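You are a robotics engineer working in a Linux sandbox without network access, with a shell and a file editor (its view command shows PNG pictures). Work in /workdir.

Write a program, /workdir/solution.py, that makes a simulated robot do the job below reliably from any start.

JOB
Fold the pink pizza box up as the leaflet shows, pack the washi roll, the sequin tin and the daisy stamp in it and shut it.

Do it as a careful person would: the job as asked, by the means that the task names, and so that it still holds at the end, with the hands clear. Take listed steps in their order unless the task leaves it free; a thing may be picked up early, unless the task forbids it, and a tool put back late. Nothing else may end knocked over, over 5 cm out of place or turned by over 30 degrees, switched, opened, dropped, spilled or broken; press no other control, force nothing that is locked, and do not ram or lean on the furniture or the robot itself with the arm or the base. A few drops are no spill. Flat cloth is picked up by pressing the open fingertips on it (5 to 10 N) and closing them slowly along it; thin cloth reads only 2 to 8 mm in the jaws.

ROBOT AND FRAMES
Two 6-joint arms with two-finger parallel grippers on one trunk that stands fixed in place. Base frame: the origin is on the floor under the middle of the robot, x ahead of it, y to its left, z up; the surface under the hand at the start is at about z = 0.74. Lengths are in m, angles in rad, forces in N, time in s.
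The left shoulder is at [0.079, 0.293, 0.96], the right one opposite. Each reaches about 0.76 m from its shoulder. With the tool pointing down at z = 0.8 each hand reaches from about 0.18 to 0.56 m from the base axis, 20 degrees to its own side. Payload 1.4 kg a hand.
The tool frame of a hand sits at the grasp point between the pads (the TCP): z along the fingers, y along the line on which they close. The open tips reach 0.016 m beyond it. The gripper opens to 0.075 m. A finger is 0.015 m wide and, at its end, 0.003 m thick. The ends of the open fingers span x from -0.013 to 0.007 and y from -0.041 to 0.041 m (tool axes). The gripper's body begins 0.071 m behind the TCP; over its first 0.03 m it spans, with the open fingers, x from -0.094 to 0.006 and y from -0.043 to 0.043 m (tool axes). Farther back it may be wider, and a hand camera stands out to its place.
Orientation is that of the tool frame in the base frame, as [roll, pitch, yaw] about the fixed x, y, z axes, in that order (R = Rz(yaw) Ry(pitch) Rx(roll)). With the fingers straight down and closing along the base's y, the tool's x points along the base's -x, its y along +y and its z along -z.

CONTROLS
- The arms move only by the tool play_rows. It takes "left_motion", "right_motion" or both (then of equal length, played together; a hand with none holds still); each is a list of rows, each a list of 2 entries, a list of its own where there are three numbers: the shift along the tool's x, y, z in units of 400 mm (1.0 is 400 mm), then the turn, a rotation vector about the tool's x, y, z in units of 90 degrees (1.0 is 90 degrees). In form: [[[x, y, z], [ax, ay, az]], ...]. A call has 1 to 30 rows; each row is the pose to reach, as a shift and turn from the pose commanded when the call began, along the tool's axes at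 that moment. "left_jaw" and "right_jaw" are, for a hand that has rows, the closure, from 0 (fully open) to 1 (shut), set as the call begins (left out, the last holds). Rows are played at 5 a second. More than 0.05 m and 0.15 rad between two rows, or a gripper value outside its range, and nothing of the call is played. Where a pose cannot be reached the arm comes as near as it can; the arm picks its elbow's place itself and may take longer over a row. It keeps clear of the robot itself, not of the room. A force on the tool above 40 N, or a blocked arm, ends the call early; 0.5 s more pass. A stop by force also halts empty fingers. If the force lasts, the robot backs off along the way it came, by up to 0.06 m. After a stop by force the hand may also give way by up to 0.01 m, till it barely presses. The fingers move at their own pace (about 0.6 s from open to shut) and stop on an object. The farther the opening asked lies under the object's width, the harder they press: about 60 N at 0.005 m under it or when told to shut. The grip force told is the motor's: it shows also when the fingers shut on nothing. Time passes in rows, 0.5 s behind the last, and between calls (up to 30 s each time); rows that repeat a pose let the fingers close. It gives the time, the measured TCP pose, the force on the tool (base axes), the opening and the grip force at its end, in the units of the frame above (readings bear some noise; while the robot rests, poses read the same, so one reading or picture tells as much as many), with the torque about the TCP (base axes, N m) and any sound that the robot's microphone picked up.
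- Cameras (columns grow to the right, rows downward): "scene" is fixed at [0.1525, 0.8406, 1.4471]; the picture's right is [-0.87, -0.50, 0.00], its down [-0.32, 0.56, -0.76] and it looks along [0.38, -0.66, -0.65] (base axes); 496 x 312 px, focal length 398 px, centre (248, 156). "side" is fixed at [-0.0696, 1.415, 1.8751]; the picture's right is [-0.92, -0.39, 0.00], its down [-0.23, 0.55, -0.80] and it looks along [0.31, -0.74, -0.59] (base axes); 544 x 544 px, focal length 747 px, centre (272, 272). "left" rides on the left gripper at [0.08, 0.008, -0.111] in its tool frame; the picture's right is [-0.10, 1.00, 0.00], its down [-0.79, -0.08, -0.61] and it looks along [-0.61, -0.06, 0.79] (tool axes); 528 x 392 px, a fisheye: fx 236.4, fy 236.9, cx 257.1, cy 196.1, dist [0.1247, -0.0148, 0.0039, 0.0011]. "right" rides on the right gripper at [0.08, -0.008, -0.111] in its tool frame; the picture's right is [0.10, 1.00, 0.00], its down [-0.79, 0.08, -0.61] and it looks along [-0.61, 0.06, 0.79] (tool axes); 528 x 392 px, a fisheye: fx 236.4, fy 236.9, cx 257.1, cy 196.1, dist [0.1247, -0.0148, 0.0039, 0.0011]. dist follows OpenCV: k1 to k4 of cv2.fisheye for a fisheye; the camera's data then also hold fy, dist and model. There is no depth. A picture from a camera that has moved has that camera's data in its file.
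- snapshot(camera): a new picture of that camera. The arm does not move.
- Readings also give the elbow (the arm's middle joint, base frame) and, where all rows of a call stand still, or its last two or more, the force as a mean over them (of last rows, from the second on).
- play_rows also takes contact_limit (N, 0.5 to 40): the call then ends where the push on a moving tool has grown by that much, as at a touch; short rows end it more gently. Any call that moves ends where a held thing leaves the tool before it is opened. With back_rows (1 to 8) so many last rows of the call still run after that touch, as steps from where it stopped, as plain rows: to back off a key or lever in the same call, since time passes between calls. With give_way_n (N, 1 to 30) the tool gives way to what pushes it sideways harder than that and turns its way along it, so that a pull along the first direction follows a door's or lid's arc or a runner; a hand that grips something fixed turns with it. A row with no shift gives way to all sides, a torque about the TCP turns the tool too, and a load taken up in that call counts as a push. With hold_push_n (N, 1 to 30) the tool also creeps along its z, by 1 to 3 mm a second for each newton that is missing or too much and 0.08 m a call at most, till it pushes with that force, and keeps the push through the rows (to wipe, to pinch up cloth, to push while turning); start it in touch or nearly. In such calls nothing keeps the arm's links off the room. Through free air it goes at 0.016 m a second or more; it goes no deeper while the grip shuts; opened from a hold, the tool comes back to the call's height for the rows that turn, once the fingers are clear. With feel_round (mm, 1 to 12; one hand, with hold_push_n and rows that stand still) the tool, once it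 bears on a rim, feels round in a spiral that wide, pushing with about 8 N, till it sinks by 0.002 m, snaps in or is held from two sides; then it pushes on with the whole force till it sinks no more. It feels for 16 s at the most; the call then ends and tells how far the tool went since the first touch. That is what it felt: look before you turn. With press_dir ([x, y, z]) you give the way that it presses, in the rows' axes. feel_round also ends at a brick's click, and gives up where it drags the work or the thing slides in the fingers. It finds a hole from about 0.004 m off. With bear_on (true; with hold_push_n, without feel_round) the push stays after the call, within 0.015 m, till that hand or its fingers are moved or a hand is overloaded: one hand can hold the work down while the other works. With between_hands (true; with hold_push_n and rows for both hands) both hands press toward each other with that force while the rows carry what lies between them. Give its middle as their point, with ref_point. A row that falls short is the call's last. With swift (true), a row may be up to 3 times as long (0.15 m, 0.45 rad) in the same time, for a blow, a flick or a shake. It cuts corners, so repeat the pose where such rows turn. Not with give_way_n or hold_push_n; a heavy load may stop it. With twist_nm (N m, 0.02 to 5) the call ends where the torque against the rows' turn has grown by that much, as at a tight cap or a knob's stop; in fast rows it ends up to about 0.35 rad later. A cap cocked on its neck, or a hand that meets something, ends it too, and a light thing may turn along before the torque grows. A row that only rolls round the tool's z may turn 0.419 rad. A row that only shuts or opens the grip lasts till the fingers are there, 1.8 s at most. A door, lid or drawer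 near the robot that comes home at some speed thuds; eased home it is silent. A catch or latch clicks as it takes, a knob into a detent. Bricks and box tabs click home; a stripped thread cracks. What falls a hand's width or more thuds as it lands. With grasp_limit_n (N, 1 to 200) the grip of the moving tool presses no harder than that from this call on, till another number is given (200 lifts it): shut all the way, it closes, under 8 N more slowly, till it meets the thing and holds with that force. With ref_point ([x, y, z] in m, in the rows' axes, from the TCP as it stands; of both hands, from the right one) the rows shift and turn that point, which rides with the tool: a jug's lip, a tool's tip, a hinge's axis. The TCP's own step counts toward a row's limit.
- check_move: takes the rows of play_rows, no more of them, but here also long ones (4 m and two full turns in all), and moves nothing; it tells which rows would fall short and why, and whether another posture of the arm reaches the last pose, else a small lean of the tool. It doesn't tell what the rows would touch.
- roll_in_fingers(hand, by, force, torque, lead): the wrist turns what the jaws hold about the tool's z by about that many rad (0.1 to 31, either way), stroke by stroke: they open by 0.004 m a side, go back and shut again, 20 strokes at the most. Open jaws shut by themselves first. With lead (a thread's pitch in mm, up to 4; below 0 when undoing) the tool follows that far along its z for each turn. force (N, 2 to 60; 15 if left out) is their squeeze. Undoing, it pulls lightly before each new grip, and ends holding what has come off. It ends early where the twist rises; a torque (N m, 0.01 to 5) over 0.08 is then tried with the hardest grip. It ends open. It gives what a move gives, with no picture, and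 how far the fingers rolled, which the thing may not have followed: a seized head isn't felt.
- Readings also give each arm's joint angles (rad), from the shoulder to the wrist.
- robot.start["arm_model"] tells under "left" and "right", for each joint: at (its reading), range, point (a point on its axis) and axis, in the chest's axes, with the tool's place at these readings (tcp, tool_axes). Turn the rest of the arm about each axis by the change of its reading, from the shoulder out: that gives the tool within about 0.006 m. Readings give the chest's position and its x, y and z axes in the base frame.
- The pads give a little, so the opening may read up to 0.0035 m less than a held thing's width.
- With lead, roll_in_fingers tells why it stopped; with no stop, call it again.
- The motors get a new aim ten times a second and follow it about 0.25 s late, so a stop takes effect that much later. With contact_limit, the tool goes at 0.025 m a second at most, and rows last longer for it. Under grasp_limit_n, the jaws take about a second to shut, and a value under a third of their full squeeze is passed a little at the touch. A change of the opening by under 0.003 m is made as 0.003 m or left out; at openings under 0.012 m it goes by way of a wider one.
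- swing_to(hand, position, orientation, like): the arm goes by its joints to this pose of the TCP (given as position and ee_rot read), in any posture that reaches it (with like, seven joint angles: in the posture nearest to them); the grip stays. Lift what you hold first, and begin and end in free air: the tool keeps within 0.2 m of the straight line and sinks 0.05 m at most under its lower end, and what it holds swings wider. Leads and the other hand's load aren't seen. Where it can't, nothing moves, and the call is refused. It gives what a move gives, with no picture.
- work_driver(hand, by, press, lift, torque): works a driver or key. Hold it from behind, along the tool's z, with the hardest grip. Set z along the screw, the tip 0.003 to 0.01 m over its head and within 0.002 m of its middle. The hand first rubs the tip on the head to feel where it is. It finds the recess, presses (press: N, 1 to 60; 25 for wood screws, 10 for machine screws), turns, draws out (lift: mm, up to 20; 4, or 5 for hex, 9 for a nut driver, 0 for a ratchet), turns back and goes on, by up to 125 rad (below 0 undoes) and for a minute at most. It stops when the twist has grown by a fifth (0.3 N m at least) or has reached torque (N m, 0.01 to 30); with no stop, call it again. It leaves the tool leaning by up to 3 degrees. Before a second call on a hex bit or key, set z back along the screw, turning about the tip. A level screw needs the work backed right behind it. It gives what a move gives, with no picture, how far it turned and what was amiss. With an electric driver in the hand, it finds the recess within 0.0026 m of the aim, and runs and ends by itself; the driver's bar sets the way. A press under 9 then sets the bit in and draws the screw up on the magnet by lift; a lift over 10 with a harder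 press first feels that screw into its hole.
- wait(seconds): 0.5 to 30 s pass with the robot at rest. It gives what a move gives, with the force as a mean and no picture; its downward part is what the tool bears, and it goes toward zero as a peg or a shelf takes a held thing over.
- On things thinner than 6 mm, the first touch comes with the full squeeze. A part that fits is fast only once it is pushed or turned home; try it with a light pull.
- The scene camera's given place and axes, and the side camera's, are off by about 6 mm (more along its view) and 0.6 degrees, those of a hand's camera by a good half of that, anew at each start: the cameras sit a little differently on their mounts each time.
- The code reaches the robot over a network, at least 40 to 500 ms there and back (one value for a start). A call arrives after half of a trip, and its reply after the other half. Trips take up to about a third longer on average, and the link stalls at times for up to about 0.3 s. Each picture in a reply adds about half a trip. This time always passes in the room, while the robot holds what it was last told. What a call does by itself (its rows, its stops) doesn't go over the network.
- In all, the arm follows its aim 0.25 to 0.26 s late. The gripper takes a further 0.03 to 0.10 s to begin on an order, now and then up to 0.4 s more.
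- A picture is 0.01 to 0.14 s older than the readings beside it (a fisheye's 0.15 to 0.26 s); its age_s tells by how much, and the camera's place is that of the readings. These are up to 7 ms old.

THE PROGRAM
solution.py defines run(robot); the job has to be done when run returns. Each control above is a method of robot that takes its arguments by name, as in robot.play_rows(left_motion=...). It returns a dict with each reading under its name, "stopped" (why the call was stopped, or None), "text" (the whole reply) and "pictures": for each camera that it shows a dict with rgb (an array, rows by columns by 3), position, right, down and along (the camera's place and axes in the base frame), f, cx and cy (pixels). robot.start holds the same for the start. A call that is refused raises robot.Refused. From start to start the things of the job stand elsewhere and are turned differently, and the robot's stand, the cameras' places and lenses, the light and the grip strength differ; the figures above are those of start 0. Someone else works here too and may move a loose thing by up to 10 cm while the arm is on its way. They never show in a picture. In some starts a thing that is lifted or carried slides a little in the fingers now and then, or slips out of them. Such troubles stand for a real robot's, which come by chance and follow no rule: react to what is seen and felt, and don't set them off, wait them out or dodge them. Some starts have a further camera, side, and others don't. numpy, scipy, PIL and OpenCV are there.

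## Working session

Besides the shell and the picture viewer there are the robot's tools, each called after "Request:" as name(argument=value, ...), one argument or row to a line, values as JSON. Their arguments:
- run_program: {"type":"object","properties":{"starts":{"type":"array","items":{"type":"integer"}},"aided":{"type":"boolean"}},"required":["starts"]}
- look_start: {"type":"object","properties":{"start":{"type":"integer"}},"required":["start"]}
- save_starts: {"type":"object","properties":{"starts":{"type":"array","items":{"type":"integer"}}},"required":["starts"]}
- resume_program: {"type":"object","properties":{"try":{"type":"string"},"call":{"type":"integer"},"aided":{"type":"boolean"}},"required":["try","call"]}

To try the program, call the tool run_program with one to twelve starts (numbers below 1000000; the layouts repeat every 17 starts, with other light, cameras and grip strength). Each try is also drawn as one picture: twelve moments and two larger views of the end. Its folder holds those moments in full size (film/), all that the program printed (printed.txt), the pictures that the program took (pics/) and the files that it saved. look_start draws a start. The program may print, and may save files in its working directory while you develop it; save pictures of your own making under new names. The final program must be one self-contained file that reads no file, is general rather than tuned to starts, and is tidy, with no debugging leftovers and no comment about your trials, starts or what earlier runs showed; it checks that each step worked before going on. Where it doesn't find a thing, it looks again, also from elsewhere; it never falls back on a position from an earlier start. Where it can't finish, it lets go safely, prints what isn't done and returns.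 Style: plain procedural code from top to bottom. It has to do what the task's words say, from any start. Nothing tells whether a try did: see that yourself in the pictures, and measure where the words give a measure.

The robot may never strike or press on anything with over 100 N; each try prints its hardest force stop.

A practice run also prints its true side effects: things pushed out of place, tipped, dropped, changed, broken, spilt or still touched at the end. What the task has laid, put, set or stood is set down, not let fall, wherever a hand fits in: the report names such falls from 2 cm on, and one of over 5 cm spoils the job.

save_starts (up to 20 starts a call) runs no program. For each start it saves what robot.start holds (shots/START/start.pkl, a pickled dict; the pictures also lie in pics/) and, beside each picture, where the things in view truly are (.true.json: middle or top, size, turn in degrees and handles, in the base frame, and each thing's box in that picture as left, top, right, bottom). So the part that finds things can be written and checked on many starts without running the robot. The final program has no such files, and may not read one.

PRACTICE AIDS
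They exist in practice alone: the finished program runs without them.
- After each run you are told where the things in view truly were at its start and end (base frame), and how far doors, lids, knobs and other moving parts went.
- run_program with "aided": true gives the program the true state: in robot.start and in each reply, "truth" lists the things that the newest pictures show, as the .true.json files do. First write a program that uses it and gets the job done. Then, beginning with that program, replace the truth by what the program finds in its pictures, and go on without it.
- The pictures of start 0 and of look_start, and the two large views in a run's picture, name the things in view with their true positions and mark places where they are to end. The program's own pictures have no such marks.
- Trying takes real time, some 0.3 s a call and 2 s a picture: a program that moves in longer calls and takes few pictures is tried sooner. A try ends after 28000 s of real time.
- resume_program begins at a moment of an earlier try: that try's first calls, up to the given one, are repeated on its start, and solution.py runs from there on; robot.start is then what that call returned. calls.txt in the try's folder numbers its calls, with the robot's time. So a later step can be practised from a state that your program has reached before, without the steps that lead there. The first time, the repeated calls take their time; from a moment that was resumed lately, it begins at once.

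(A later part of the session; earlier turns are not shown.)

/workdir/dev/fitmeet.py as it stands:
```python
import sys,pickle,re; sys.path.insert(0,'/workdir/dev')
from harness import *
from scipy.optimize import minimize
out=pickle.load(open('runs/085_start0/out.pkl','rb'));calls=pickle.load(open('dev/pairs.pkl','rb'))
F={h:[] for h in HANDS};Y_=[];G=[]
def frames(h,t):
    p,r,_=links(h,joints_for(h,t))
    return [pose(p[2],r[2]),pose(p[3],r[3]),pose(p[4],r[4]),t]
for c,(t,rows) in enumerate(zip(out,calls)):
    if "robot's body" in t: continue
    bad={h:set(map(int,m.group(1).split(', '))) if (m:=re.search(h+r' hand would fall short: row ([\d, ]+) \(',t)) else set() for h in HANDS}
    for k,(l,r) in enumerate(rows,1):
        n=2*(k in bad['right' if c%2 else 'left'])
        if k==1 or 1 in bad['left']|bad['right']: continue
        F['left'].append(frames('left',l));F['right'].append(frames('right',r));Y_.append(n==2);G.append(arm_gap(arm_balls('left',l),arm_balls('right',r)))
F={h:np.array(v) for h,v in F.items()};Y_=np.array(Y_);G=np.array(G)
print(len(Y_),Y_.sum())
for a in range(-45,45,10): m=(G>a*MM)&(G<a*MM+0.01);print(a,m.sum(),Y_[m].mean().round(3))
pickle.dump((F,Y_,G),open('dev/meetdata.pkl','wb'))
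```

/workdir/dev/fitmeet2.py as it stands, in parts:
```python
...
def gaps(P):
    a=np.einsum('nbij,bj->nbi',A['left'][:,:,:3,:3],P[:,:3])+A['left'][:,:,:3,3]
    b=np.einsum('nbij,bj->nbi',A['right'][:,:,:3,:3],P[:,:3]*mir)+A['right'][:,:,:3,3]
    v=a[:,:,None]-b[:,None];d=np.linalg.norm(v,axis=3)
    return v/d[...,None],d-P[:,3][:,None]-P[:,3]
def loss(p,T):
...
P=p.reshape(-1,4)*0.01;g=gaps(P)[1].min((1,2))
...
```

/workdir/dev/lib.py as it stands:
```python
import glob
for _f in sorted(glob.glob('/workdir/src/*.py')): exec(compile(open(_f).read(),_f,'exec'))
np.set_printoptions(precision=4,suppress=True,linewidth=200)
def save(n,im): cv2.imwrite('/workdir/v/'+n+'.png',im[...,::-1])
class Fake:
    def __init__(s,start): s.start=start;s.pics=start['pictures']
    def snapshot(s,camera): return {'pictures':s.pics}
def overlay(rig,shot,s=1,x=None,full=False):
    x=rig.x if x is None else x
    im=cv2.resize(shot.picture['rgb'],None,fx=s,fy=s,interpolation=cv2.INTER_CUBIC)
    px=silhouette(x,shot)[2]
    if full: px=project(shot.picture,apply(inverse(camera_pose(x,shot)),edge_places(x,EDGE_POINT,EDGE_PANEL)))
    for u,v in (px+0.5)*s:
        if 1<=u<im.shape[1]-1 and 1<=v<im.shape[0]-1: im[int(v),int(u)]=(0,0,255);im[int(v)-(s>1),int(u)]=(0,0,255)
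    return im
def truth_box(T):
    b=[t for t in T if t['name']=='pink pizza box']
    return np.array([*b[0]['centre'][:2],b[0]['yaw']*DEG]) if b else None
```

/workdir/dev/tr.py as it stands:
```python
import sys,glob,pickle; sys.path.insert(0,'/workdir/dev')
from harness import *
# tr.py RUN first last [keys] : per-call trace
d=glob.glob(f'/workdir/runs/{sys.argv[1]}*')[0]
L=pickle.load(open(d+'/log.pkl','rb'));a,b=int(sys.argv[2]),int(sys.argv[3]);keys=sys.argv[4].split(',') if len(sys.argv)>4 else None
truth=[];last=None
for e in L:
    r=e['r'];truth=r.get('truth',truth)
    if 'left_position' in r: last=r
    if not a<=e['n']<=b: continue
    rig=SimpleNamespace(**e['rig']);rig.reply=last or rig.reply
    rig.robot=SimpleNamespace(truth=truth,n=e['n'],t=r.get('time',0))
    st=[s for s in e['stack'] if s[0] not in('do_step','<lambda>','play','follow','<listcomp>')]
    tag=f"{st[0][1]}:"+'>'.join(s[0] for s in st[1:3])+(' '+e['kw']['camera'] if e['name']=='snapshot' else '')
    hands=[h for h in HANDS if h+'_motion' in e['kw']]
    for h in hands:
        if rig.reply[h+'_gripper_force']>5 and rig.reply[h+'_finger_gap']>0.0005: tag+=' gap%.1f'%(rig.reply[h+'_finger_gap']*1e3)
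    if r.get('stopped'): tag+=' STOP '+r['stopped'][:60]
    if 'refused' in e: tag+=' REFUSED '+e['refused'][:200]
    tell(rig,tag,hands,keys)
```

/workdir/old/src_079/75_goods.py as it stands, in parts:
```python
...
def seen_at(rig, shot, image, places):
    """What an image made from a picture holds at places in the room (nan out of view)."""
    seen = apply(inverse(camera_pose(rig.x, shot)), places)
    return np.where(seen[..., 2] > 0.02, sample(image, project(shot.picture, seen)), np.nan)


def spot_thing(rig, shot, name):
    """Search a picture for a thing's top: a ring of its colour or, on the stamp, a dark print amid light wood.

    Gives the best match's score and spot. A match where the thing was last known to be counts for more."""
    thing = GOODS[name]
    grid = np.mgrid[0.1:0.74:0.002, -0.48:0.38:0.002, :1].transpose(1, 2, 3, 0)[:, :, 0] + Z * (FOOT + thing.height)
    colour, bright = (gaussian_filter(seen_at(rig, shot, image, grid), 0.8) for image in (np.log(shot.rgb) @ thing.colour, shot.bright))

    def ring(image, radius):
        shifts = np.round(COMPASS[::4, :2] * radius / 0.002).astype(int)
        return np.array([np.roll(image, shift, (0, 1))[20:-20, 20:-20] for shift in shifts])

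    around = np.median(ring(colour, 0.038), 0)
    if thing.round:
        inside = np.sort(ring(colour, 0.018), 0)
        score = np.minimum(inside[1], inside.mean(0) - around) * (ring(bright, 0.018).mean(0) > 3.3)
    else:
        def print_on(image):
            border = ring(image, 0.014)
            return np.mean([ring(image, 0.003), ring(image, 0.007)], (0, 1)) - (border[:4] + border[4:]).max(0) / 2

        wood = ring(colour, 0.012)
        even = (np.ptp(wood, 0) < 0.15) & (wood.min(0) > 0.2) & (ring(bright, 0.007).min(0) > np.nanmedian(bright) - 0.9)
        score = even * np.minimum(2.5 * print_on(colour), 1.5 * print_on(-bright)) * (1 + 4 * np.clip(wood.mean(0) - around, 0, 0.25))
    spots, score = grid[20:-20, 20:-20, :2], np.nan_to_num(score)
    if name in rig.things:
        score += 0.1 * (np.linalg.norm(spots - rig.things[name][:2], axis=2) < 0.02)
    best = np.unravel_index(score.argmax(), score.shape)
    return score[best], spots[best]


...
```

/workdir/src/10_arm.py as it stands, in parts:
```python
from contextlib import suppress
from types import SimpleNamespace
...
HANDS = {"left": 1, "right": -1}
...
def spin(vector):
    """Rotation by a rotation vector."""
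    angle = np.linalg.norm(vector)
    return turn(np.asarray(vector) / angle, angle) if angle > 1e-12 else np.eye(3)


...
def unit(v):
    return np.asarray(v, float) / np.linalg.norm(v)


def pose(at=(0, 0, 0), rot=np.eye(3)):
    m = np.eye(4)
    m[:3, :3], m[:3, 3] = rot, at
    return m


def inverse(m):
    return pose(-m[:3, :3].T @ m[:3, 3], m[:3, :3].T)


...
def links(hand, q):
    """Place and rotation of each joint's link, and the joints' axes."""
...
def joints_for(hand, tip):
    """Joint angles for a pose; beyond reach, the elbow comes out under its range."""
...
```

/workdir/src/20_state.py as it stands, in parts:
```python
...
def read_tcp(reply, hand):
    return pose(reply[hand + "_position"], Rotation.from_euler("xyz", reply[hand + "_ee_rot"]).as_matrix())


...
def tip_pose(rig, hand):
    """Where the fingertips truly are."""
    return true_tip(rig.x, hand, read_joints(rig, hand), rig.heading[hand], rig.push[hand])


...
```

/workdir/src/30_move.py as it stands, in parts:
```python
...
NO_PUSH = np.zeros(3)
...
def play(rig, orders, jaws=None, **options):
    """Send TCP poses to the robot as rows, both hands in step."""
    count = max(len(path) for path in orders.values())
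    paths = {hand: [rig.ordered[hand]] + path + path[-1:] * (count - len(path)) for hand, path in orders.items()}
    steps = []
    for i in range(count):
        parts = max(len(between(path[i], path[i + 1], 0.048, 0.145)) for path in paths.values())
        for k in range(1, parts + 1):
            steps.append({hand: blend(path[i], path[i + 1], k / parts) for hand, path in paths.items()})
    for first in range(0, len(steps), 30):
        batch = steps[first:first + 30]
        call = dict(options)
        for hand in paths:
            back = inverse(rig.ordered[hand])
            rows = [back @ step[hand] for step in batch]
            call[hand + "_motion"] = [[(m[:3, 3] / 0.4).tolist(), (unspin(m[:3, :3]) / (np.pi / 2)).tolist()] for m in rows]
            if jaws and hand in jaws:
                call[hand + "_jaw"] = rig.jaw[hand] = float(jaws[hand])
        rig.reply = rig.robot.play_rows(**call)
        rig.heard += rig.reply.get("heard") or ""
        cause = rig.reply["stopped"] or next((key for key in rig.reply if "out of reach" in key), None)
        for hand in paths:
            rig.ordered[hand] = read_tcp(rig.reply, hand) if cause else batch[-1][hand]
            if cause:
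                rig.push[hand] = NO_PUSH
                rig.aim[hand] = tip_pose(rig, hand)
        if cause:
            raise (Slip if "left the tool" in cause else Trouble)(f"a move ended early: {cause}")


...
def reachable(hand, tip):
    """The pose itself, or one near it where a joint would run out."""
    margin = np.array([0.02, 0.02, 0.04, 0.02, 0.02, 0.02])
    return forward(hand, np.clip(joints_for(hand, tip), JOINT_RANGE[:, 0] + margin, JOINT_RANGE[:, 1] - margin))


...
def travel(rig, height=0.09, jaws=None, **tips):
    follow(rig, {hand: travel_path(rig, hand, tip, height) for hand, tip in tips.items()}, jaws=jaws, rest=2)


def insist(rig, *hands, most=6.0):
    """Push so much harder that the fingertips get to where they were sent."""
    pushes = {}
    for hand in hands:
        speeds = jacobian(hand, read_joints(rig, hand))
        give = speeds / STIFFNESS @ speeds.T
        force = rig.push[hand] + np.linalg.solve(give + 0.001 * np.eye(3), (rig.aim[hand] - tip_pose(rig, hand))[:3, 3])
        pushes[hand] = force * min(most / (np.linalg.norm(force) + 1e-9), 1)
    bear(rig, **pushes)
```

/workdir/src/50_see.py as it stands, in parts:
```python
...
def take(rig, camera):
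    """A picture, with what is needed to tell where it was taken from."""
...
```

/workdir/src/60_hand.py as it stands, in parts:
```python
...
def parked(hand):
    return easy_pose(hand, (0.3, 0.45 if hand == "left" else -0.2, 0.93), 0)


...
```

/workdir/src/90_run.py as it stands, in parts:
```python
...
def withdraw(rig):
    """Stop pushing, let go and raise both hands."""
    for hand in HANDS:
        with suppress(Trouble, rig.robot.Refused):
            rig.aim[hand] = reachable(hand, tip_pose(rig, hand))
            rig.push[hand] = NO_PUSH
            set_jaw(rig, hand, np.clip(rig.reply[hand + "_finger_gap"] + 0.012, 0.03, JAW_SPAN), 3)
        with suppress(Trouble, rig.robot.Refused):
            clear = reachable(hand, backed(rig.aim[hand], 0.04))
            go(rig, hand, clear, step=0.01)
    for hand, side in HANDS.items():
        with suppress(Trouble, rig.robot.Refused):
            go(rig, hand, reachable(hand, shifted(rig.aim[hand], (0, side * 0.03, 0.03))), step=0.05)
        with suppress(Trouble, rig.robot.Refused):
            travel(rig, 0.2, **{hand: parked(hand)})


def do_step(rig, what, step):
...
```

```bash
cd /workdir; sed -i "s/if k==1 or 1 in bad\['left'\]|bad\['right'\]: continue/if k==1 or 1 in bad['left']|bad['right'] or (n and k-1 in bad['left']|bad['right']): continue/" dev/fitmeet.py; python3 dev/fitmeet.py 2>/dev/null | head -1
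python3 - <<'E'
import re
s=open('/workdir/dev/fitmeet2.py').read()
s=re.sub(r"B=\[\(0.*\n","B=[(0,*(FOREARM*s*1e3),50) for s in (0.3,0.6,0.8,1)]+[(1,60,0,-74,45),(1,0,0,-74,45),(1,30,0,-30,40),(1,60,0,-30,30),(2,0,0,-40,40)]+[(3,*b) for b in [(0,0,-5,25),(-25,0,-50,30),(-10,45,-85,25),(-10,-45,-85,25),(-80,45,-85,25),(-80,-45,-85,25),(-44,0,-125,40),(40,0,-142,25),(86,0,-138,25)]]\n",s)
s=s.replace("return v/d[...,None],d-P[:,3][:,None]-P[:,3]","return v/d[...,None],d-P[:,3][:,None]-P[:,3]+np.outer(fr==3,fr==3)")
open('/workdir/dev/fitmeet2.py','w').write(s)
E
time python3 dev/fitmeet2.py
```

```text
1246 95
381.5421400010753
388.2453398650233
-25 0 nan
-20 0 nan
-15 0 nan
-10 1 1.0
-5 7 0.286
0 66 0.258
5 275 0.091
10 155 0.052
15 110 0.036
20 109 0.055
25 87 0.034
30 62 0.048
35 51 0.039
40 49 0.102
[[0, 73, 0, 18, 50], [0, 147, 0, 36, 49], [0, 184, -9, 33, 30], [0, 267, -10, 66, 19], [1, 56, 4, -85, 19], [1, 3, 17, -68, 23], [1, 32, -2, -31, 33], [1, 51, 1, -30, 20], [2, 11, -45, -72, 16], [3, -15, 11, 44, 22], [3, -23, -2, -51, 32], [3, -10, 45, -85, 25], [3, -12, -81, -39, 18], [3, -86, 58, -100, 20], [3, -85, -73, -92, 18], [3, -43, 0, -125, 39], [3, 40, 0, -142, 25], [3, 86, 0, -138, 25]]/workdir/dev/fitmeet2.py:31: RuntimeWarning: Mean of empty slice.
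  for a in range(-25,45,5): m=(g>a*MM)&(g<a*MM+0.005);print(a,m.sum(),Y_[m].mean().round(3))
numpy/_core/_methods.py:144: RuntimeWarning: invalid value encountered in scalar divide
  ret = ret.dtype.type(ret / rcount)

real	0m16.021s
user	0m26.234s
sys	0m2.371s
```

```bash
cd /workdir; python3 dev/mkpairs.py; python3 dev/fitmeet.py 2>/dev/null | head -1; time python3 dev/fitmeet2.py 2>/dev/null
```

```text
221
9468 839
701.6345417151954
532.2019247313737
-25 63 1.0
-20 84 1.0
-15 134 1.0
-10 186 0.957
-5 246 0.785
0 278 0.255
5 389 0.044
10 443 0.02
15 521 0.008
20 603 0.008
25 686 0.006
30 726 0.004
35 723 0.003
40 666 0.003
[[0, 72, 5, 22, 44], [0, 145, 12, 44, 35], [0, 207, 6, 64, 45], [0, 249, -2, 60, 46], [1, 76, -5, -77, 27], [1, 3, 11, -76, 41], [1, 32, 2, -46, 33], [1, 73, -2, -42, 24], [2, 4, 4, -25, 27], [3, -2, -23, -20, 24], [3, -36, -10, -51, 37], [3, -10, 45, -85, 25], [3, -16, -36, -70, 32], [3, -74, 33, -77, 21], [3, -78, -41, -77, 26], [3, -62, 7, -120, 36], [3, 22, 9, -121, 13], [3, 79, 18, -141, 26]]
real	2m9.774s
user	1m53.472s
sys	0m19.413s
```

```bash
cd /workdir; cat > dev/meet.py <<'E'
import sys,glob,pickle; sys.path.insert(0,'/workdir/dev')
from harness import *
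MB=np.array([[0, 72, 5, 22, 44], [0, 145, 12, 44, 35], [0, 207, 6, 64, 45], [0, 249, -2, 60, 46], [1, 76, -5, -77, 27], [1, 3, 11, -76, 41], [1, 32, 2, -46, 33], [1, 73, -2, -42, 24], [2, 4, 4, -25, 27], [3, -2, -23, -20, 24], [3, -36, -10, -51, 37], [3, -10, 45, -85, 25], [3, -16, -36, -70, 32], [3, -74, 33, -77, 21], [3, -78, -41, -77, 26], [3, -62, 7, -120, 36], [3, 22, 9, -121, 13], [3, 79, 18, -141, 26]],float)
FR=MB[:,0].astype(int)
def mballs(h,t):
    p,r,_=links(h,joints_for(h,t));F=np.array([pose(p[2],r[2]),pose(p[3],r[3]),pose(p[4],r[4]),t])[FR]
    return np.einsum('bij,bj->bi',F[:,:3,:3],MB[:,1:4]*MM*[1,HANDS[h],1])+F[:,:3,3]
def meet(L,R,full=False):
    a,b=mballs('left',L),mballs('right',R)
    D=np.linalg.norm(a[:,None]-b,axis=2)-(MB[:,4][:,None]+MB[:,4])*MM+np.outer(FR==3,FR==3)
    i,j=np.unravel_index(D.argmin(),D.shape)
    return (D.min(),int(i),int(j),unit(b[j]-a[i])) if full else D.min()
if __name__=='__main__':
    best={}
    for d in sum((sorted(glob.glob(f'/workdir/runs/{a}*/log.pkl')) for a in sys.argv[1:]),[]):
        for e in pickle.load(open(d,'rb')):
            if e['name']!='play_rows' or any(s[0]=='withdraw' for s in e['stack']): continue
            o=e['rig']['ordered'];kw=e['kw'];n=max(len(kw.get(h+'_motion',())) for h in HANDS)
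            st=[s for s in e['stack'] if s[0] not in('do_step','play','follow','<listcomp>')]
            key=tuple(st[:3] if st[0][0]=='<lambda>' else st[:2])
            for k in sorted({*range(0,n,2),n-1}):
                t={h:o[h]@(pose(np.array(kw[h+'_motion'][k][0])*0.4,spin(np.array(kw[h+'_motion'][k][1])*np.pi/2)) if h+'_motion' in kw else np.eye(4))@inverse(TIP_TO_TCP) for h in HANDS}
                g,i,j,u=meet(t['left'],t['right'],True)
                b=best.setdefault(key,{})
                if g<b.get(d,(1,))[0]: b[d]=(g,e['n'],k,n,i,j,u)
    for key,b in best.items():
        d=min(b,key=lambda d:b[d][0]);g,c,k,n,i,j,u=b[d]
        if g<0.03: print(' '.join(f'{n[:14]}:{l}' for n,l in key),'|',' '.join('%.0f'%(v[0]*1e3) for v in b.values()),'|',d.split('/')[-2][-7:],c,f'row {k}/{n} balls',i,j,np.round(u,1))
E
python3 dev/meet.py 080
```

```text
fold_right_sid:84 pinch:54 | -2 26 25 8 27 39 | _start1 118 row 12/19 balls 3 14 [-0.2 -0.9  0.3]
fold_right_sid:84 pinch:55 | 48 57 40 22 44 59 | _start4 157 row 0/8 balls 3 14 [ 0.3 -0.8  0.5]
raise_front_wa:115 sweep:130 | 23 15 9 9 11 15 | _start3 213 row 6/7 balls 5 9 [-0.6 -0.8 -0.1]
raise_front_wa:117 sweep:130 | 23 23 16 18 21 24 | _start3 215 row 0/13 balls 5 9 [-0.5 -0.9  0.2]
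roll_inner_wal:135 look_from:92 | 5 18 5 15 19 14 | _start3 230 row 6/23 balls 4 4 [ 0.5 -0.7  0.4]
roll_inner_wal:151 | 44 38 29 38 40 41 | _start3 243 row 8/9 balls 3 7 [-0.3 -0.9 -0.1]
roll_inner_wal:153 go:76 | 22 12 4 11 12 14 | _start3 244 row 2/4 balls 3 4 [-0.5 -0.9 -0. ]
roll_inner_wal:154 lift_off:74 | 22 12 5 12 12 14 | _start3 245 row 0/7 balls 3 4 [-0.5 -0.9 -0.1]
roll_inner_wal:154 lift_off:75 | 22 9 8 8 11 12 | _start3 246 row 8/9 balls 12 4 [-0.2 -0.5  0.8]
roll_inner_wal:156 set_jaw:42 | 22 9 8 8 11 12 | _start3 247 row 0/21 balls 12 4 [-0.2 -0.5  0.8]
roll_inner_wal:158 set_jaw:42 | 22 9 8 8 11 12 | _start3 248 row 0/4 balls 12 4 [-0.2 -0.5  0.8]
roll_inner_wal:161 bear:82 | 4 -6 -12 -3 -2 -1 | _start3 249 row 2/6 balls 12 4 [-0.4 -0.9  0.3]
roll_inner_wal:162 bear:82 | 4 -6 -12 -3 -2 | _start3 251 row 2/7 balls 12 4 [-0.4 -0.9  0.2]
roll_inner_wal:163 set_jaw:42 | 22 9 8 8 11 | _start3 252 row 0/6 balls 12 4 [-0.2 -0.5  0.8]
roll_inner_wal:164 lift_off:74 | 22 9 8 8 11 | _start3 253 row 0/2 balls 12 4 [-0.2 -0.5  0.8]
roll_inner_wal:164 lift_off:75 | 32 23 17 21 22 | _start3 254 row 6/7 balls 3 4 [-0.5 -0.8 -0.3]
roll_inner_wal:169 look_from:92 | 34 23 17 23 24 | _start3 255 row 0/14 balls 3 4 [-0.5 -0.8 -0.3]
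raise_back_wal:202 sweep:130 | 13 14 -2 33 28 | _start3 280 row 12/14 balls 9 4 [ 0.6 -0.8  0.1]
raise_back_wal:204 sweep:130 | 36 41 23 60 54 | _start3 282 row 0/14 balls 9 4 [ 0.7 -0.7 -0.1]
fold_right_win:245 fold_on_lid:226 | 1 52 31 65 61 | _start1 398 row 4/11 balls 4 3 [ 0.5 -0.8  0.1]
fold_right_win:245 fold_on_lid:231 | 8 59 38 71 71 | _start1 425 row 2/18 balls 4 3 [ 0.6 -0.8  0.2]
fold_flap:251 fold_on_lid:226 | 22 56 40 82 67 | _start1 440 row 28/30 balls 4 4 [ 0.2 -1.   0.2]
fold_flap:251 fold_on_lid:229 | 8 57 40 82 66 | _start1 442 row 0/14 balls 4 4 [ 0.1 -1.  -0.1]
fold_flap:251 fold_on_lid:232 | 21 63 50 78 68 | _start1 445 row 4/5 balls 14 4 [-0.  -0.9 -0.3]
fold_flap:251 fold_on_lid:233 | 28 72 59 91 77 | _start1 446 row 0/15 balls 14 4 [-0.  -0.9 -0.5]
```

```bash
cd /workdir; python3 - <<'E'
import re
def sub(f,a,b,n=1):
    s=open(f).read();assert a in s,(f,a);open(f,'w').write(s.replace(a,b) if n==0 else s.replace(a,b,n))
sub('src/30_move.py','''        cause = rig.reply["stopped"] or next((key for key in rig.reply if "out of reach" in key), None)
        for hand in paths:
            rig.ordered[hand] = read_tcp(rig.reply, hand) if cause else batch[-1][hand]
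            if cause:
                rig.push[hand] = NO_PUSH
                rig.aim[hand] = tip_pose(rig, hand)
        if cause:
            raise (Slip if "left the tool" in cause else Trouble)(f"a move ended early: {cause}")
''','''        stop = rig.reply["stopped"]
        short = next((f"{key}: {text}" for key, text in rig.reply.items() if "out of reach" in key), None)
        rig.ordered.update(batch[int(re.search(r"row (\\d+)", short)[1]) - 1 if short else -1])
        if stop:
            rig.ordered = {hand: read_tcp(rig.reply, hand) for hand in HANDS}
        if stop or short:
            for hand in HANDS:
                rig.aim[hand], rig.push[hand] = reachable(hand, tip_pose(rig, hand)), NO_PUSH
            raise (Slip if "left the tool" in (stop or "") else Trouble)(f"a move ended early ({stop or short})")
''')
s=open('src/30_move.py').read();s=s[:s.index('def insist')]+'''def reorder(rig, hand):
    """Order the hand's pose afresh. Rows count from the last order, which is in doubt after a move has ended early."""
    ordered = rig.ordered[hand]
    rig.reply = rig.robot.swing_to(hand=hand, position=ordered[:3, 3].tolist(), like=rig.reply[hand + "_joint angles"],
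                                   orientation=Rotation.from_matrix(ordered[:3, :3]).as_euler("xyz").tolist())
''';open('src/30_move.py','w').write(s)
sub('src/10_arm.py','from contextlib import suppress','import re\nfrom contextlib import suppress')
sub('src/90_run.py','''            travel(rig, 0.2, **{hand: parked(hand)})
''','''            travel(rig, 0.2, **{hand: parked(hand)})
            reorder(rig, hand)
''')
sub('src/60_hand.py','0.45 if hand == "left" else -0.2, 0.93','0.45 if hand == "left" else -0.28, 0.93')
E
python3 dev/tr.py 080_start14 410 450 da | cut -c1-170; cat dev/mont.py
```

```text
[410 1115s] 268:look_for>travel  box 347,152,12 est-0+2-1 da(49,-267,13 e+5+3) |l at 2,217,261.2 err -4.5,-2.0,1.2 F [1 0 1] |r at -79,-306,221.2 err -0.7,-1.1,1.2 F [4 1
[411 0s] 268:look_for>see_things left  box 347,152,12 est-0+2-1 da(49,-267,13 e+5+3)
[412 0s] 268:look_for>see_things right  box 347,152,12 est-0+2-1 da(49,-267,13 e+5+3)
[413 1122s] 270:pick_up>travel  box 347,152,12 est-0+2-1 da(49,-267,13 e+5+3) |r at 56,-268,53.5 err -1.3,-1.5,-3.5 F [-1  0  2]
[414 0s] 270:pick_up>see_things right  box 347,152,12 est-0+2-1 da(49,-267,13 e+5+3)
[415 1127s] 270:pick_up>look_for  box 347,152,12 est-0+2-1 da(49,-267,13 e+5+3) |l at 2,217,261.1 err -4.7,-2.1,1.1 F [0 0 0] |r at -78,-305,221.0 err 0.6,-0.3,1.0 F [4 1
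[416 0s] 270:pick_up>look_for left  box 347,152,12 est-0+2-1 da(49,-267,13 e+5+3)
[417 0s] 270:pick_up>look_for right  box 347,152,12 est-0+2-1 da(49,-267,13 e+5+3)
[418 1133s] 270:pick_up>travel  box 347,152,12 est-0+2-1 da(49,-267,13 e+5+3) |r at 55,-268,53.8 err -1.2,-0.9,-3.2 F [0 0 2]
[419 0s] 270:pick_up>see_things right  box 347,152,12 est-0+2-1 da(49,-267,13 e+5+3)
[420 1138s] 270:pick_up>look_for  box 347,152,12 est-0+2-1 da(49,-267,13 e+5+3) |l at 2,217,261.1 err -4.9,-2.2,1.1 F [1 0 0] |r at -78,-305,220.6 err 0.1,-0.6,0.6 F [5 1
[421 0s] 270:pick_up>look_for left  box 347,152,12 est-0+2-1 da(49,-267,13 e+5+3)
[422 0s] 270:pick_up>look_for right  box 347,152,12 est-0+2-1 da(49,-267,13 e+5+3)
[423 1145s] 270:pick_up>travel  box 347,152,12 est-0+2-1 da(49,-267,13 e+5+2) |r at 56,-270,53.8 err -0.6,-1.6,-3.2 F [1 1 1]
[424 0s] 270:pick_up>see_things right  box 347,152,12 est-0+2-1 da(49,-267,13 e+5+2)
[425 1150s] 270:pick_up>look_for  box 347,152,12 est-0+2-1 da(49,-267,13 e+5+2) |l at 2,217,261.2 err -5.1,-2.1,1.2 F [2 0 1] |r at -79,-305,221.1 err -0.5,-0.7,1.1 F [ 4
[426 0s] 270:pick_up>look_for left  box 347,152,12 est-0+2-1 da(49,-267,13 e+5+2)
[427 0s] 270:pick_up>look_for right  box 347,152,12 est-0+2-1 da(49,-267,13 e+5+2)
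[428 1156s] 270:pick_up>travel  box 347,152,12 est-0+2-1 da(49,-267,13 e+5+2) |r at 56,-268,53.3 err -1.3,-0.7,-3.7 F [0 0 2]
[429 0s] 270:pick_up>see_things right  box 347,152,12 est-0+2-1 da(49,-267,13 e+5+2)
[430 1161s] 270:pick_up>look_for  box 347,152,12 est-0+2-1 da(49,-267,13 e+5+2) |l at 1,217,261.2 err -5.2,-2.2,1.2 F [1 0 0] |r at -79,-306,220.5 err -1.1,-1.0,0.5 F [4 
[431 0s] 270:pick_up>look_for left  box 347,152,12 est-0+2-1 da(49,-267,13 e+5+2)
[432 0s] 270:pick_up>look_for right  box 347,152,12 est-0+2-1 da(49,-267,13 e+5+2)
[433 1168s] 270:pick_up>travel  box 347,152,12 est-0+2-1 da(49,-267,13 e+5+2) |r at 55,-268,53.4 err -1.1,-1.0,-3.6 F [0 1 1]
[434 0s] 270:pick_up>see_things right  box 347,152,12 est-0+2-1 da(49,-267,13 e+5+2)
[435 1173s] 270:pick_up>look_for  box 347,152,12 est-0+2-1 da(49,-267,13 e+5+2) |l at 1,217,261.3 err -5.6,-2.2,1.3 F [ 0 -1  0] |r at -79,-305,220.8 err -0.3,0.1,0.8 F [
[436 0s] 270:pick_up>look_for left  box 347,152,12 est-0+2-1 da(49,-267,13 e+5+2)
[437 0s] 270:pick_up>look_for right  box 347,152,12 est-0+2-1 da(49,-267,13 e+5+2)
[438 1177s] 31:set_jaw  box 347,152,12 est-0+2-1 da(49,-267,13 e+5+2) |l at -0,216,261.8 err -1.3,-0.4,0.5 F [3 0 2]
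[439 1179s] 34:go  box 347,152,12 est-0+2-1 da(49,-267,13 e+5+2) |l at 43,220,295.0 err 6.1,-0.0,-2.4 F [-4 -1 -3]
[440 1180s] 31:set_jaw  box 347,152,12 est-0+2-1 da(49,-267,13 e+5+2) |r at -80,-305,221.1 err -0.8,-0.0,0.6 F [3 1 2]
[441 1182s] 34:go  box 347,152,12 est-0+2-1 da(49,-267,13 e+5+2) |r at -86,-307,259.9 err -1.3,-0.8,-0.2 F [-1 -1 -3]
[442 1184s] 37:go  box 347,152,12 est-0+2-1 da(49,-267,13 e+5+2) |l at 85,255,326.3 err 4.3,-1.2,-2.4 F [-5 -1 -4]
[443 1186s] 39:travel  box 347,152,12 est-0+2-1 da(49,-267,13 e+5+2) |l at 13,300,188.5 err -0.1,0.5,-1.5 F [0 0 2]
[444 1187s] 37:go  box 347,152,12 est-0+2-1 da(49,-267,13 e+5+2) |r at -90,-336,292.2 err 0.9,-0.8,2.1 F [ 0  0 -2]
[445 1190s] 39:travel  box 347,152,12 est-0+2-1 da(49,-267,13 e+5+2) |r at -114,-340,188.4 err 1.2,-2.2,-1.6 F [1 0 1]
[446 1192s] 99:travel  box 347,152,12 est-0+2-1 da(49,-267,13 e+5+2) |l at 11,299,210.5 err -1.8,-0.1,0.5 F [-1 -1 -3] |r at -116,-340,211.7 err -0.4,-2.2,1.7 F [ 1 -1 -2
[447 0s] 100:take scene  box 347,152,12 est-0+2-1 da(49,-267,13 e+5+2)
[448 0s] 100:take side  box 347,152,12 est-0+2-1 da(49,-267,13 e+5+2)
[449 0s] 100:take left  box 347,152,12 est-0+2-1 da(49,-267,13 e+5+2)
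[450 0s] 100:take right  box 347,152,12 est-0+2-1 da(49,-267,13 e+5+2)
import sys,glob,cv2,numpy as np
run=sys.argv[1];sel=sys.argv[2];sc=float(sys.argv[3]) if len(sys.argv)>3 else 1;cols=int(sys.argv[4]) if len(sys.argv)>4 else 3
d=glob.glob(f'/workdir/runs/{run}*')[0]
fs=[f for f in sorted(glob.glob(d+'/pics/*.png')) if not f.split('/')[-1].startswith('000')]
if sel=='film': fs=sorted(glob.glob(d+'/film/*.png'))
else: fs=eval('fs[%s]'%sel) if ':' in sel else [fs[int(i)] for i in sel.split(',')]
ims=[]
for f in fs:
    im=cv2.imread(f)
    if 'left' in f or 'right' in f: im=im[:300]
    im=cv2.resize(im,None,fx=sc,fy=sc,interpolation=cv2.INTER_CUBIC if sc>=1 else cv2.INTER_AREA)
    cv2.putText(im,f.split('/')[-1][:-4],(4,14),0,0.5,(0,255,0),1);ims.append(im)
H=max(i.shape[0] for i in ims);W=max(i.shape[1] for i in ims)
ims=[np.pad(i,((0,H-i.shape[0]),(0,W-i.shape[1]),(0,0))) for i in ims]
while len(ims)%cols: ims.append(ims[0]*0)
cv2.imwrite('/workdir/v/a.png',np.vstack([np.hstack(ims[i:i+cols]) for i in range(0,len(ims),cols)]))
```

```bash
cd /workdir; python3 - <<'E'
import sys,pickle; sys.path.insert(0,'/workdir/dev')
from harness import *
L={e['n']:e for e in pickle.load(open('runs/080_start14/log.pkl','rb'))}
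ims=[L[n]['r']['pictures']['right']['rgb'] for n in (412,414)]
L=L
L2=pickle.load(open('runs/080_start3/log.pkl','rb'))
ims+=[e['r']['pictures']['right']['rgb'] for e in L2 if e['name']=='snapshot' and [s[0] for s in e['stack']][-3:]==['pick_up','see_things','take']][-2:]
save('a',np.vstack([np.hstack(ims[:2]),np.hstack(ims[2:4])]))
E
```

```text
(no output)
```

View /workdir/v/a.png

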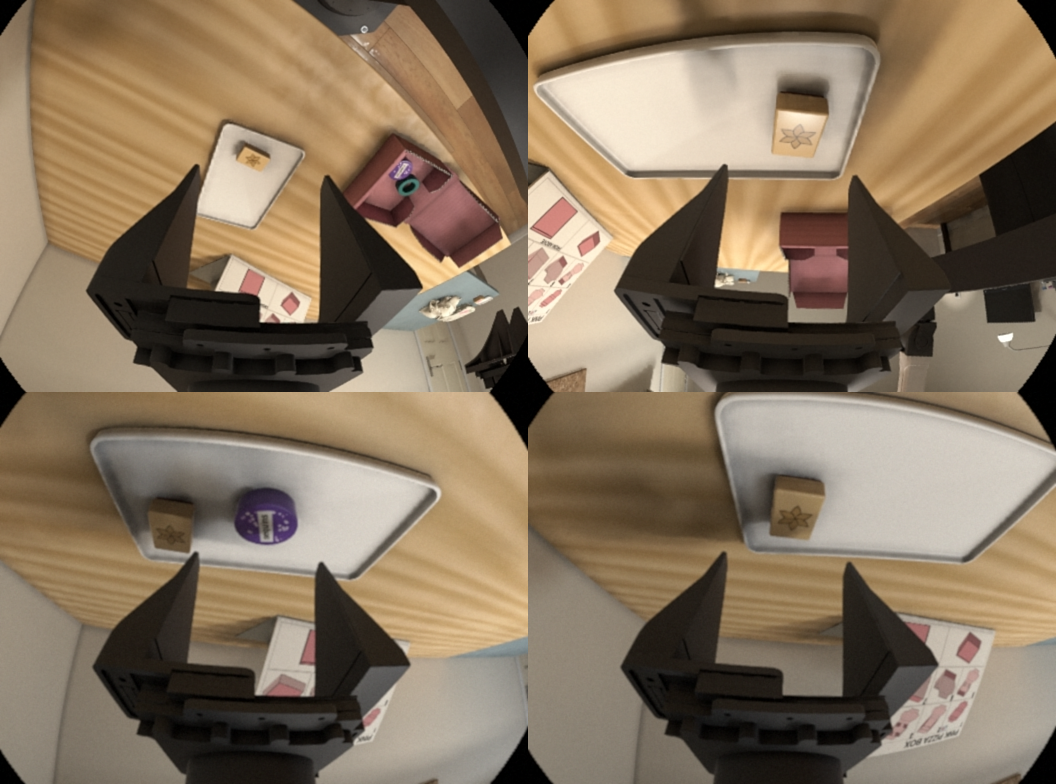

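```bash
cd /workdir; ls -t dev | head -30 | tr '\n' ' '; ls shots | wc -l; cat > dev/goodsdata.py <<'E'
import sys,glob,pickle; sys.path.insert(0,'/workdir/dev')
from harness import *
out=[]
for f in sorted(glob.glob('/workdir/runs/*/log.pkl')):
    if int(f.split('/')[-2][:3])<76: continue
    known={};last=None
    for e in pickle.load(open(f,'rb')):
        r=e['r'];now={t['name']:t for t in r.get('truth',[]) if t['name'] in GOODS};known.update(now)
        if 'left_position' in r: last=r
        if e['name']=='snapshot' and e.get('stack') and any(s[0]=='see_things' for s in e['stack']):
            out.append(dict(run=f.split('/')[-2],n=e['n'],rig=e['rig'],cam=e['kw']['camera'],pic=r['pictures'],known=dict(known),now=set(now),hover=e['stack'][-3][0]=='pick_up'))
pickle.dump(out,open('/workdir/dev/goods.pkl','wb'));print(len(out))
E
python3 dev/goodsdata.py; cat > dev/goodseval.py <<'E'
import sys,glob,pickle; sys.path.insert(0,'/workdir/dev')
from harness import *
D=pickle.load(open('/workdir/dev/goods.pkl','rb'));names=[n for n in GOODS if n[:2] in sys.argv[1]]
seen={}
for d in D:
    key=(d['run'],d['cam'],d['hover'],tuple(np.round(d['rig']['aim'][d['cam']][:3,3],2)),tuple(tuple(np.round(t['centre'],2)) for t in d['known'].values()))
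    seen.setdefault(key,d)
for name in names:
    good=[];bad=[]
    for d in seen.values():
        rig=SimpleNamespace(**d['rig']);rig.things={};rig.robot=Fake({'pictures':d['pic']});shot=take(rig,d['cam'])
        s,near=spot_thing(rig,shot,name);t=d['known'].get(name)
        if t is None or t['centre'][2]>0.77: continue
        e=np.linalg.norm(near-t['centre'][:2]);tag=f"{d['run'][1:3]}.{d['run'][9:]}:{d['n']}{d['cam'][0]}{'H' if d['hover'] else ''}"
        (good if e<0.02 else bad).append((round(float(s),2),tag))
    print(name,len(good),'weakest hits',sorted(good)[:14],'median',sorted(good)[len(good)//2][0]);print('   strongest false',sorted(bad)[::-1][:10],'\n   hover misses',[b for b in bad if 'H' in b[1]])
E
python3 dev/goodseval.py wa,se,da
```

```text
meet.py meetdata.pkl pairs.pkl fitmeet2.py fitmeet.py margins.py pairs_info.pkl mkpairs.py mkmargins.py pairs_info0.pkl __pycache__ probe_meet.py meets.py build.py full.py harness.py relook.py use.py tr.py remark.py last.py lg.py t3.py t2.py mont.py t1.py lib.py tips0.py fr2.py top1.py 17
173
washi roll 64 weakest hits [(0.12, '80.3:350r'), (0.37, '80.5:402r'), (0.38, '80.14:408l'), (0.39, '78.0:409r'), (0.39, '80.5:448l'), (0.4, '76.0:411r'), (0.4, '79.0:412r'), (0.4, '80.14:388l'), (0.4, '80.14:389r'), (0.4, '80.3:389r'), (0.4, '80.3:409r'), (0.4, '80.4:447r'), (0.4, '80.5:422r'), (0.4, '80.5:432r')] median 0.43
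   strongest false [(0.0, '80.5:429rH'), (0.0, '80.5:427rH'), (0.0, '80.5:407rH'), (0.0, '80.5:384l'), (0.0, '80.4:452rH'), (0.0, '80.4:432rH'), (0.0, '80.3:394rH'), (0.0, '80.3:374rH'), (0.0, '80.3:372rH'), (0.0, '80.1:526rH')] 
   hover misses [(0.0, '76.0:393rH'), (0.0, '76.0:415rH'), (0.0, '78.0:394rH'), (0.0, '78.0:414rH'), (0.0, '79.0:414rH'), (0.0, '80.1:503rH'), (0.0, '80.1:526rH'), (0.0, '80.14:394rH'), (0.0, '80.14:414rH'), (0.0, '80.14:419rH'), (0.0, '80.3:372rH'), (0.0, '80.3:374rH'), (0.0, '80.3:394rH'), (0.0, '80.4:432rH'), (0.0, '80.4:452rH'), (0.0, '80.5:407rH'), (0.0, '80.5:427rH'), (0.0, '80.5:429rH')]
sequin tin 62 weakest hits [(0.24, '80.5:387rH'), (0.26, '77.0:371l'), (0.28, '80.14:372r'), (0.28, '80.14:389r'), (0.28, '80.3:366l'), (0.29, '76.0:411r'), (0.29, '80.14:409r'), (0.29, '80.5:422r'), (0.29, '80.5:432r'), (0.29, '80.5:449r'), (0.3, '77.0:372r'), (0.3, '80.4:427r'), (0.32, '78.0:409r'), (0.32, '79.0:412r')] median 0.35
   strongest false [(0.29, '80.3:349l'), (0.09, '80.4:452rH'), (0.07, '80.1:497l'), (0.07, '80.1:480l'), (0.07, '80.1:457l'), (0.06, '80.3:350r'), (0.05, '80.3:367r'), (0.03, '78.0:388l'), (0.03, '78.0:371l'), (0.01, '80.5:401l')] 
   hover misses [(0.01, '76.0:415rH'), (0.01, '78.0:414rH'), (0.01, '79.0:414rH'), (0.01, '80.1:526rH'), (0.0, '80.14:374rH'), (0.0, '80.14:414rH'), (0.0, '80.14:419rH'), (0.0, '80.3:352rH'), (0.0, '80.3:394rH'), (0.09, '80.4:452rH'), (0.0, '80.5:427rH'), (0.0, '80.5:429rH')]
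daisy stamp 56 weakest hits [(0.18, '76.0:371r'), (0.19, '80.4:432rH'), (0.2, '78.0:389r'), (0.21, '76.0:391r'), (0.22, '80.1:481r'), (0.23, '77.0:372r'), (0.25, '78.0:372r'), (0.26, '78.0:409r'), (0.26, '79.0:412r'), (0.27, '76.0:411r'), (0.3, '80.3:372rH'), (0.33, '80.4:412rH'), (0.33, '80.4:467r'), (0.42, '80.3:409r')] median 0.51
   strongest false [(0.16, '80.14:419rH'), (0.16, '80.14:414rH'), (0.15, '80.3:374rH'), (0.13, '80.1:518r'), (0.13, '80.1:498r'), (0.11, '80.1:483rH'), (0.11, '80.14:394rH'), (0.08, '80.5:429rH'), (0.08, '80.1:460rH'), (0.08, '80.14:374rH')] 
   hover misses [(0.05, '76.0:373rH'), (0.05, '77.0:374rH'), (0.06, '78.0:374rH'), (0.08, '80.1:460rH'), (0.11, '80.1:483rH'), (0.08, '80.14:374rH'), (0.11, '80.14:394rH'), (0.16, '80.14:414rH'), (0.16, '80.14:419rH'), (0.04, '80.3:352rH'), (0.15, '80.3:374rH'), (0.04, '80.5:407rH'), (0.08, '80.5:429rH')]
```

```bash
cd /workdir; python3 - <<'E'
def sub(f,a,b):
    s=open(f).read();assert a in s,(f,a);open(f,'w').write(s.replace(a,b,1))
s=open('src/75_goods.py').read()
a=s.index('    around = np.median(ring(colour, 0.038), 0)');b=s.index('    spots, score = grid')
s=s[:a]+'''    around, lit = ring(colour, 0.038), ring(bright, 0.016).mean(0) > 3.3
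    if thing.round:
        inside = np.sort([*ring(colour, 0.016), *ring(colour, 0.019)], 0)
        score = lit * np.minimum(inside[4], inside.mean(0) - np.median(around, 0))
    else:
        def print_on(image):
            border = ring(image, 0.014)
            return np.mean([ring(image, 0.003), ring(image, 0.007)], (0, 1)) - (border[:4] + border[4:]).max(0) / 2

        wood = ring(colour, 0.012)
        even = (np.ptp(wood, 0) < 0.15) & (wood.min(0) > 0.2) & (ring(bright, 0.007).min(0) > np.nanmedian(bright) - 0.9)
        printed = even * np.maximum(np.minimum(2.5 * print_on(colour), 1.5 * print_on(-bright)), 0)
        beyond = np.sort(np.where(ring(bright, 0.038) > 3.6, around, 1), 0)[6]
        score = printed + lit * np.clip(np.minimum(wood.mean(0) - beyond, 2 * wood.mean(0) - 0.3), 0, None)
'''+s[b:]
s=s.replace('a ring of its colour or, on the stamp, a dark print amid light wood.','a ring of its colour or, for the stamp, a lone patch of wood or a print on it.')
open('src/75_goods.py','w').write(s)
E
python3 dev/goodseval.py wa,se,da | cut -c1-420
```

```text
washi roll 65 weakest hits [(0.04, '80.4:432rH'), (0.27, '80.3:350r'), (0.34, '80.14:388l'), (0.34, '80.5:421l'), (0.35, '80.14:408l'), (0.35, '80.5:402r'), (0.36, '78.0:409r'), (0.36, '80.3:389r'), (0.36, '80.5:431l'), (0.37, '78.0:389r'), (0.37, '80.5:401l'), (0.38, '76.0:391r'), (0.38, '80.14:389r'), (0.38, '80.3:388l')] median 0.4
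   strongest false [(0.0, '80.5:429rH'), (0.0, '80.5:427rH'), (0.0, '80.5:407rH'), (0.0, '80.5:384l'), (0.0, '80.4:452rH'), (0.0, '80.3:394rH'), (0.0, '80.3:374rH'), (0.0, '80.3:372rH'), (0.0, '80.1:526rH'), (0.0, '80.1:524r')] 
   hover misses [(0.0, '76.0:393rH'), (0.0, '76.0:415rH'), (0.0, '78.0:394rH'), (0.0, '78.0:414rH'), (0.0, '79.0:414rH'), (0.0, '80.1:503rH'), (0.0, '80.1:526rH'), (0.0, '80.14:394rH'), (0.0, '80.14:414rH'), (0.0, '80.14:419rH'), (0.0, '80.3:372rH'), (0.0, '80.3:374rH'), (0.0, '80.3:394rH'), (0.0, '80.4:452rH'), (0.0, '80.5:407rH'), (0.0, '80.5:427rH'), (0.0, '80.5:429rH')]
sequin tin 63 weakest hits [(0.24, '77.0:371l'), (0.25, '80.5:387rH'), (0.27, '77.0:372r'), (0.27, '80.3:349l'), (0.27, '80.3:366l'), (0.29, '76.0:371r'), (0.29, '76.0:391r'), (0.29, '80.14:372r'), (0.29, '80.14:389r'), (0.29, '80.14:409r'), (0.3, '76.0:411r'), (0.3, '80.4:410r'), (0.3, '80.4:427r'), (0.31, '78.0:372r')] median 0.36
   strongest false [(0.09, '80.4:452rH'), (0.07, '80.1:497l'), (0.07, '80.1:480l'), (0.07, '80.1:457l'), (0.06, '80.3:350r'), (0.05, '80.3:367r'), (0.03, '78.0:388l'), (0.03, '78.0:371l'), (0.02, '80.5:401l'), (0.01, '80.5:384l')] 
   hover misses [(0.01, '76.0:415rH'), (0.01, '78.0:414rH'), (0.01, '79.0:414rH'), (0.01, '80.1:526rH'), (0.0, '80.14:374rH'), (0.0, '80.14:414rH'), (0.0, '80.14:419rH'), (0.0, '80.3:352rH'), (0.0, '80.3:394rH'), (0.09, '80.4:452rH'), (0.0, '80.5:427rH'), (0.0, '80.5:429rH')]
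daisy stamp 68 weakest hits [(0.2, '78.0:388l'), (0.22, '77.0:374rH'), (0.23, '78.0:374rH'), (0.23, '80.3:352rH'), (0.23, '80.4:412rH'), (0.24, '76.0:373rH'), (0.25, '78.0:408l'), (0.25, '79.0:411l'), (0.25, '80.4:432rH'), (0.26, '80.1:517l'), (0.27, '80.1:497l'), (0.29, '80.3:372rH'), (0.29, '80.3:374rH'), (0.31, '76.0:371r')] median 0.46
   strongest false [(0.3, '80.5:387rH'), (0.26, '80.1:480l'), (0.24, '80.5:407rH'), (0.21, '80.14:414rH'), (0.2, '80.14:419rH'), (0.15, '78.0:371l'), (0.12, '80.3:388l'), (0.12, '80.3:366l'), (0.12, '80.1:460rH'), (0.11, '80.3:349l')] 
   hover misses [(0.12, '80.1:460rH'), (0.11, '80.1:483rH'), (0.08, '80.14:374rH'), (0.1, '80.14:394rH'), (0.21, '80.14:414rH'), (0.2, '80.14:419rH'), (0.3, '80.5:387rH'), (0.24, '80.5:407rH')]
```

```bash
cd /workdir; cat > dev/goodsview.py <<'E'
import sys,glob,pickle; sys.path.insert(0,'/workdir/dev')
from harness import *
D=pickle.load(open('/workdir/dev/goods.pkl','rb'));name='daisy stamp';ims=[]
for tag in sys.argv[1].split(','):
    d=[d for d in D if f"{d['run'][1:3]}.{d['run'][9:]}:{d['n']}"==tag][0]
    rig=SimpleNamespace(**d['rig']);rig.things={};rig.robot=Fake({'pictures':d['pic']});shot=take(rig,d['cam'])
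    s,near=spot_thing(rig,shot,name);c=d['known'][name]['centre'];col=[]
    for at in (c[:2],near):
        grid=np.mgrid[-0.06:0.06:0.001,-0.06:0.06:0.001,:1].transpose(1,2,3,0)[:,:,0]+(*at,FOOT+0.018)
        rgb=np.nan_to_num(np.stack([seen_at(rig,shot,shot.rgb[...,k],grid) for k in range(3)],-1)).clip(0,255).astype(np.uint8)
        v=np.nan_to_num(seen_at(rig,shot,np.log(shot.rgb)@(0,1,-1),grid))
        col+=[rgb,np.repeat(((v+0.1)*300).clip(0,255).astype(np.uint8)[...,None],3,2)]
        if at is not near: print(tag,np.round(v[60,10:110:5],2))
    ims.append(np.vstack(col))
save('a',cv2.resize(np.hstack(ims),None,fx=1.4,fy=1.4))
E
python3 dev/goodsview.py 80.14:414,80.5:387,80.1:480,80.5:407,80.1:460,80.14:394
```

```text
80.14:414 [0.1  0.16 0.21 0.56 0.49 0.52 0.16 0.13 0.13 0.17 0.19 0.23 0.31 0.32 0.32 0.21 0.1  0.11 0.11 0.11]
80.5:387 [0.48 0.45 0.28 0.13 0.14 0.27 0.39 0.49 0.51 0.53 0.48 0.46 0.37 0.43 0.32 0.09 0.09 0.1  0.1  0.12]
80.1:480 [0.   0.   0.   0.   0.   0.23 0.34 0.47 0.44 0.5  0.46 0.36 0.34 0.34 0.33 0.47 0.36 0.36 0.12 0.09]
80.5:407 [0.4  0.26 0.14 0.12 0.11 0.28 0.22 0.28 0.48 0.5  0.47 0.43 0.37 0.42 0.11 0.09 0.09 0.09 0.1  0.13]
80.1:460 [0.06 0.06 0.06 0.07 0.35 0.33 0.34 0.41 0.47 0.42 0.55 0.18 0.24 0.28 0.31 0.29 0.09 0.12 0.14 0.19]
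80.14:394 [0.   0.   0.   0.   0.   0.   0.   0.4  0.39 0.48 0.49 0.49 0.49 0.39 0.39 0.24 0.11 0.11 0.11 0.12]
```

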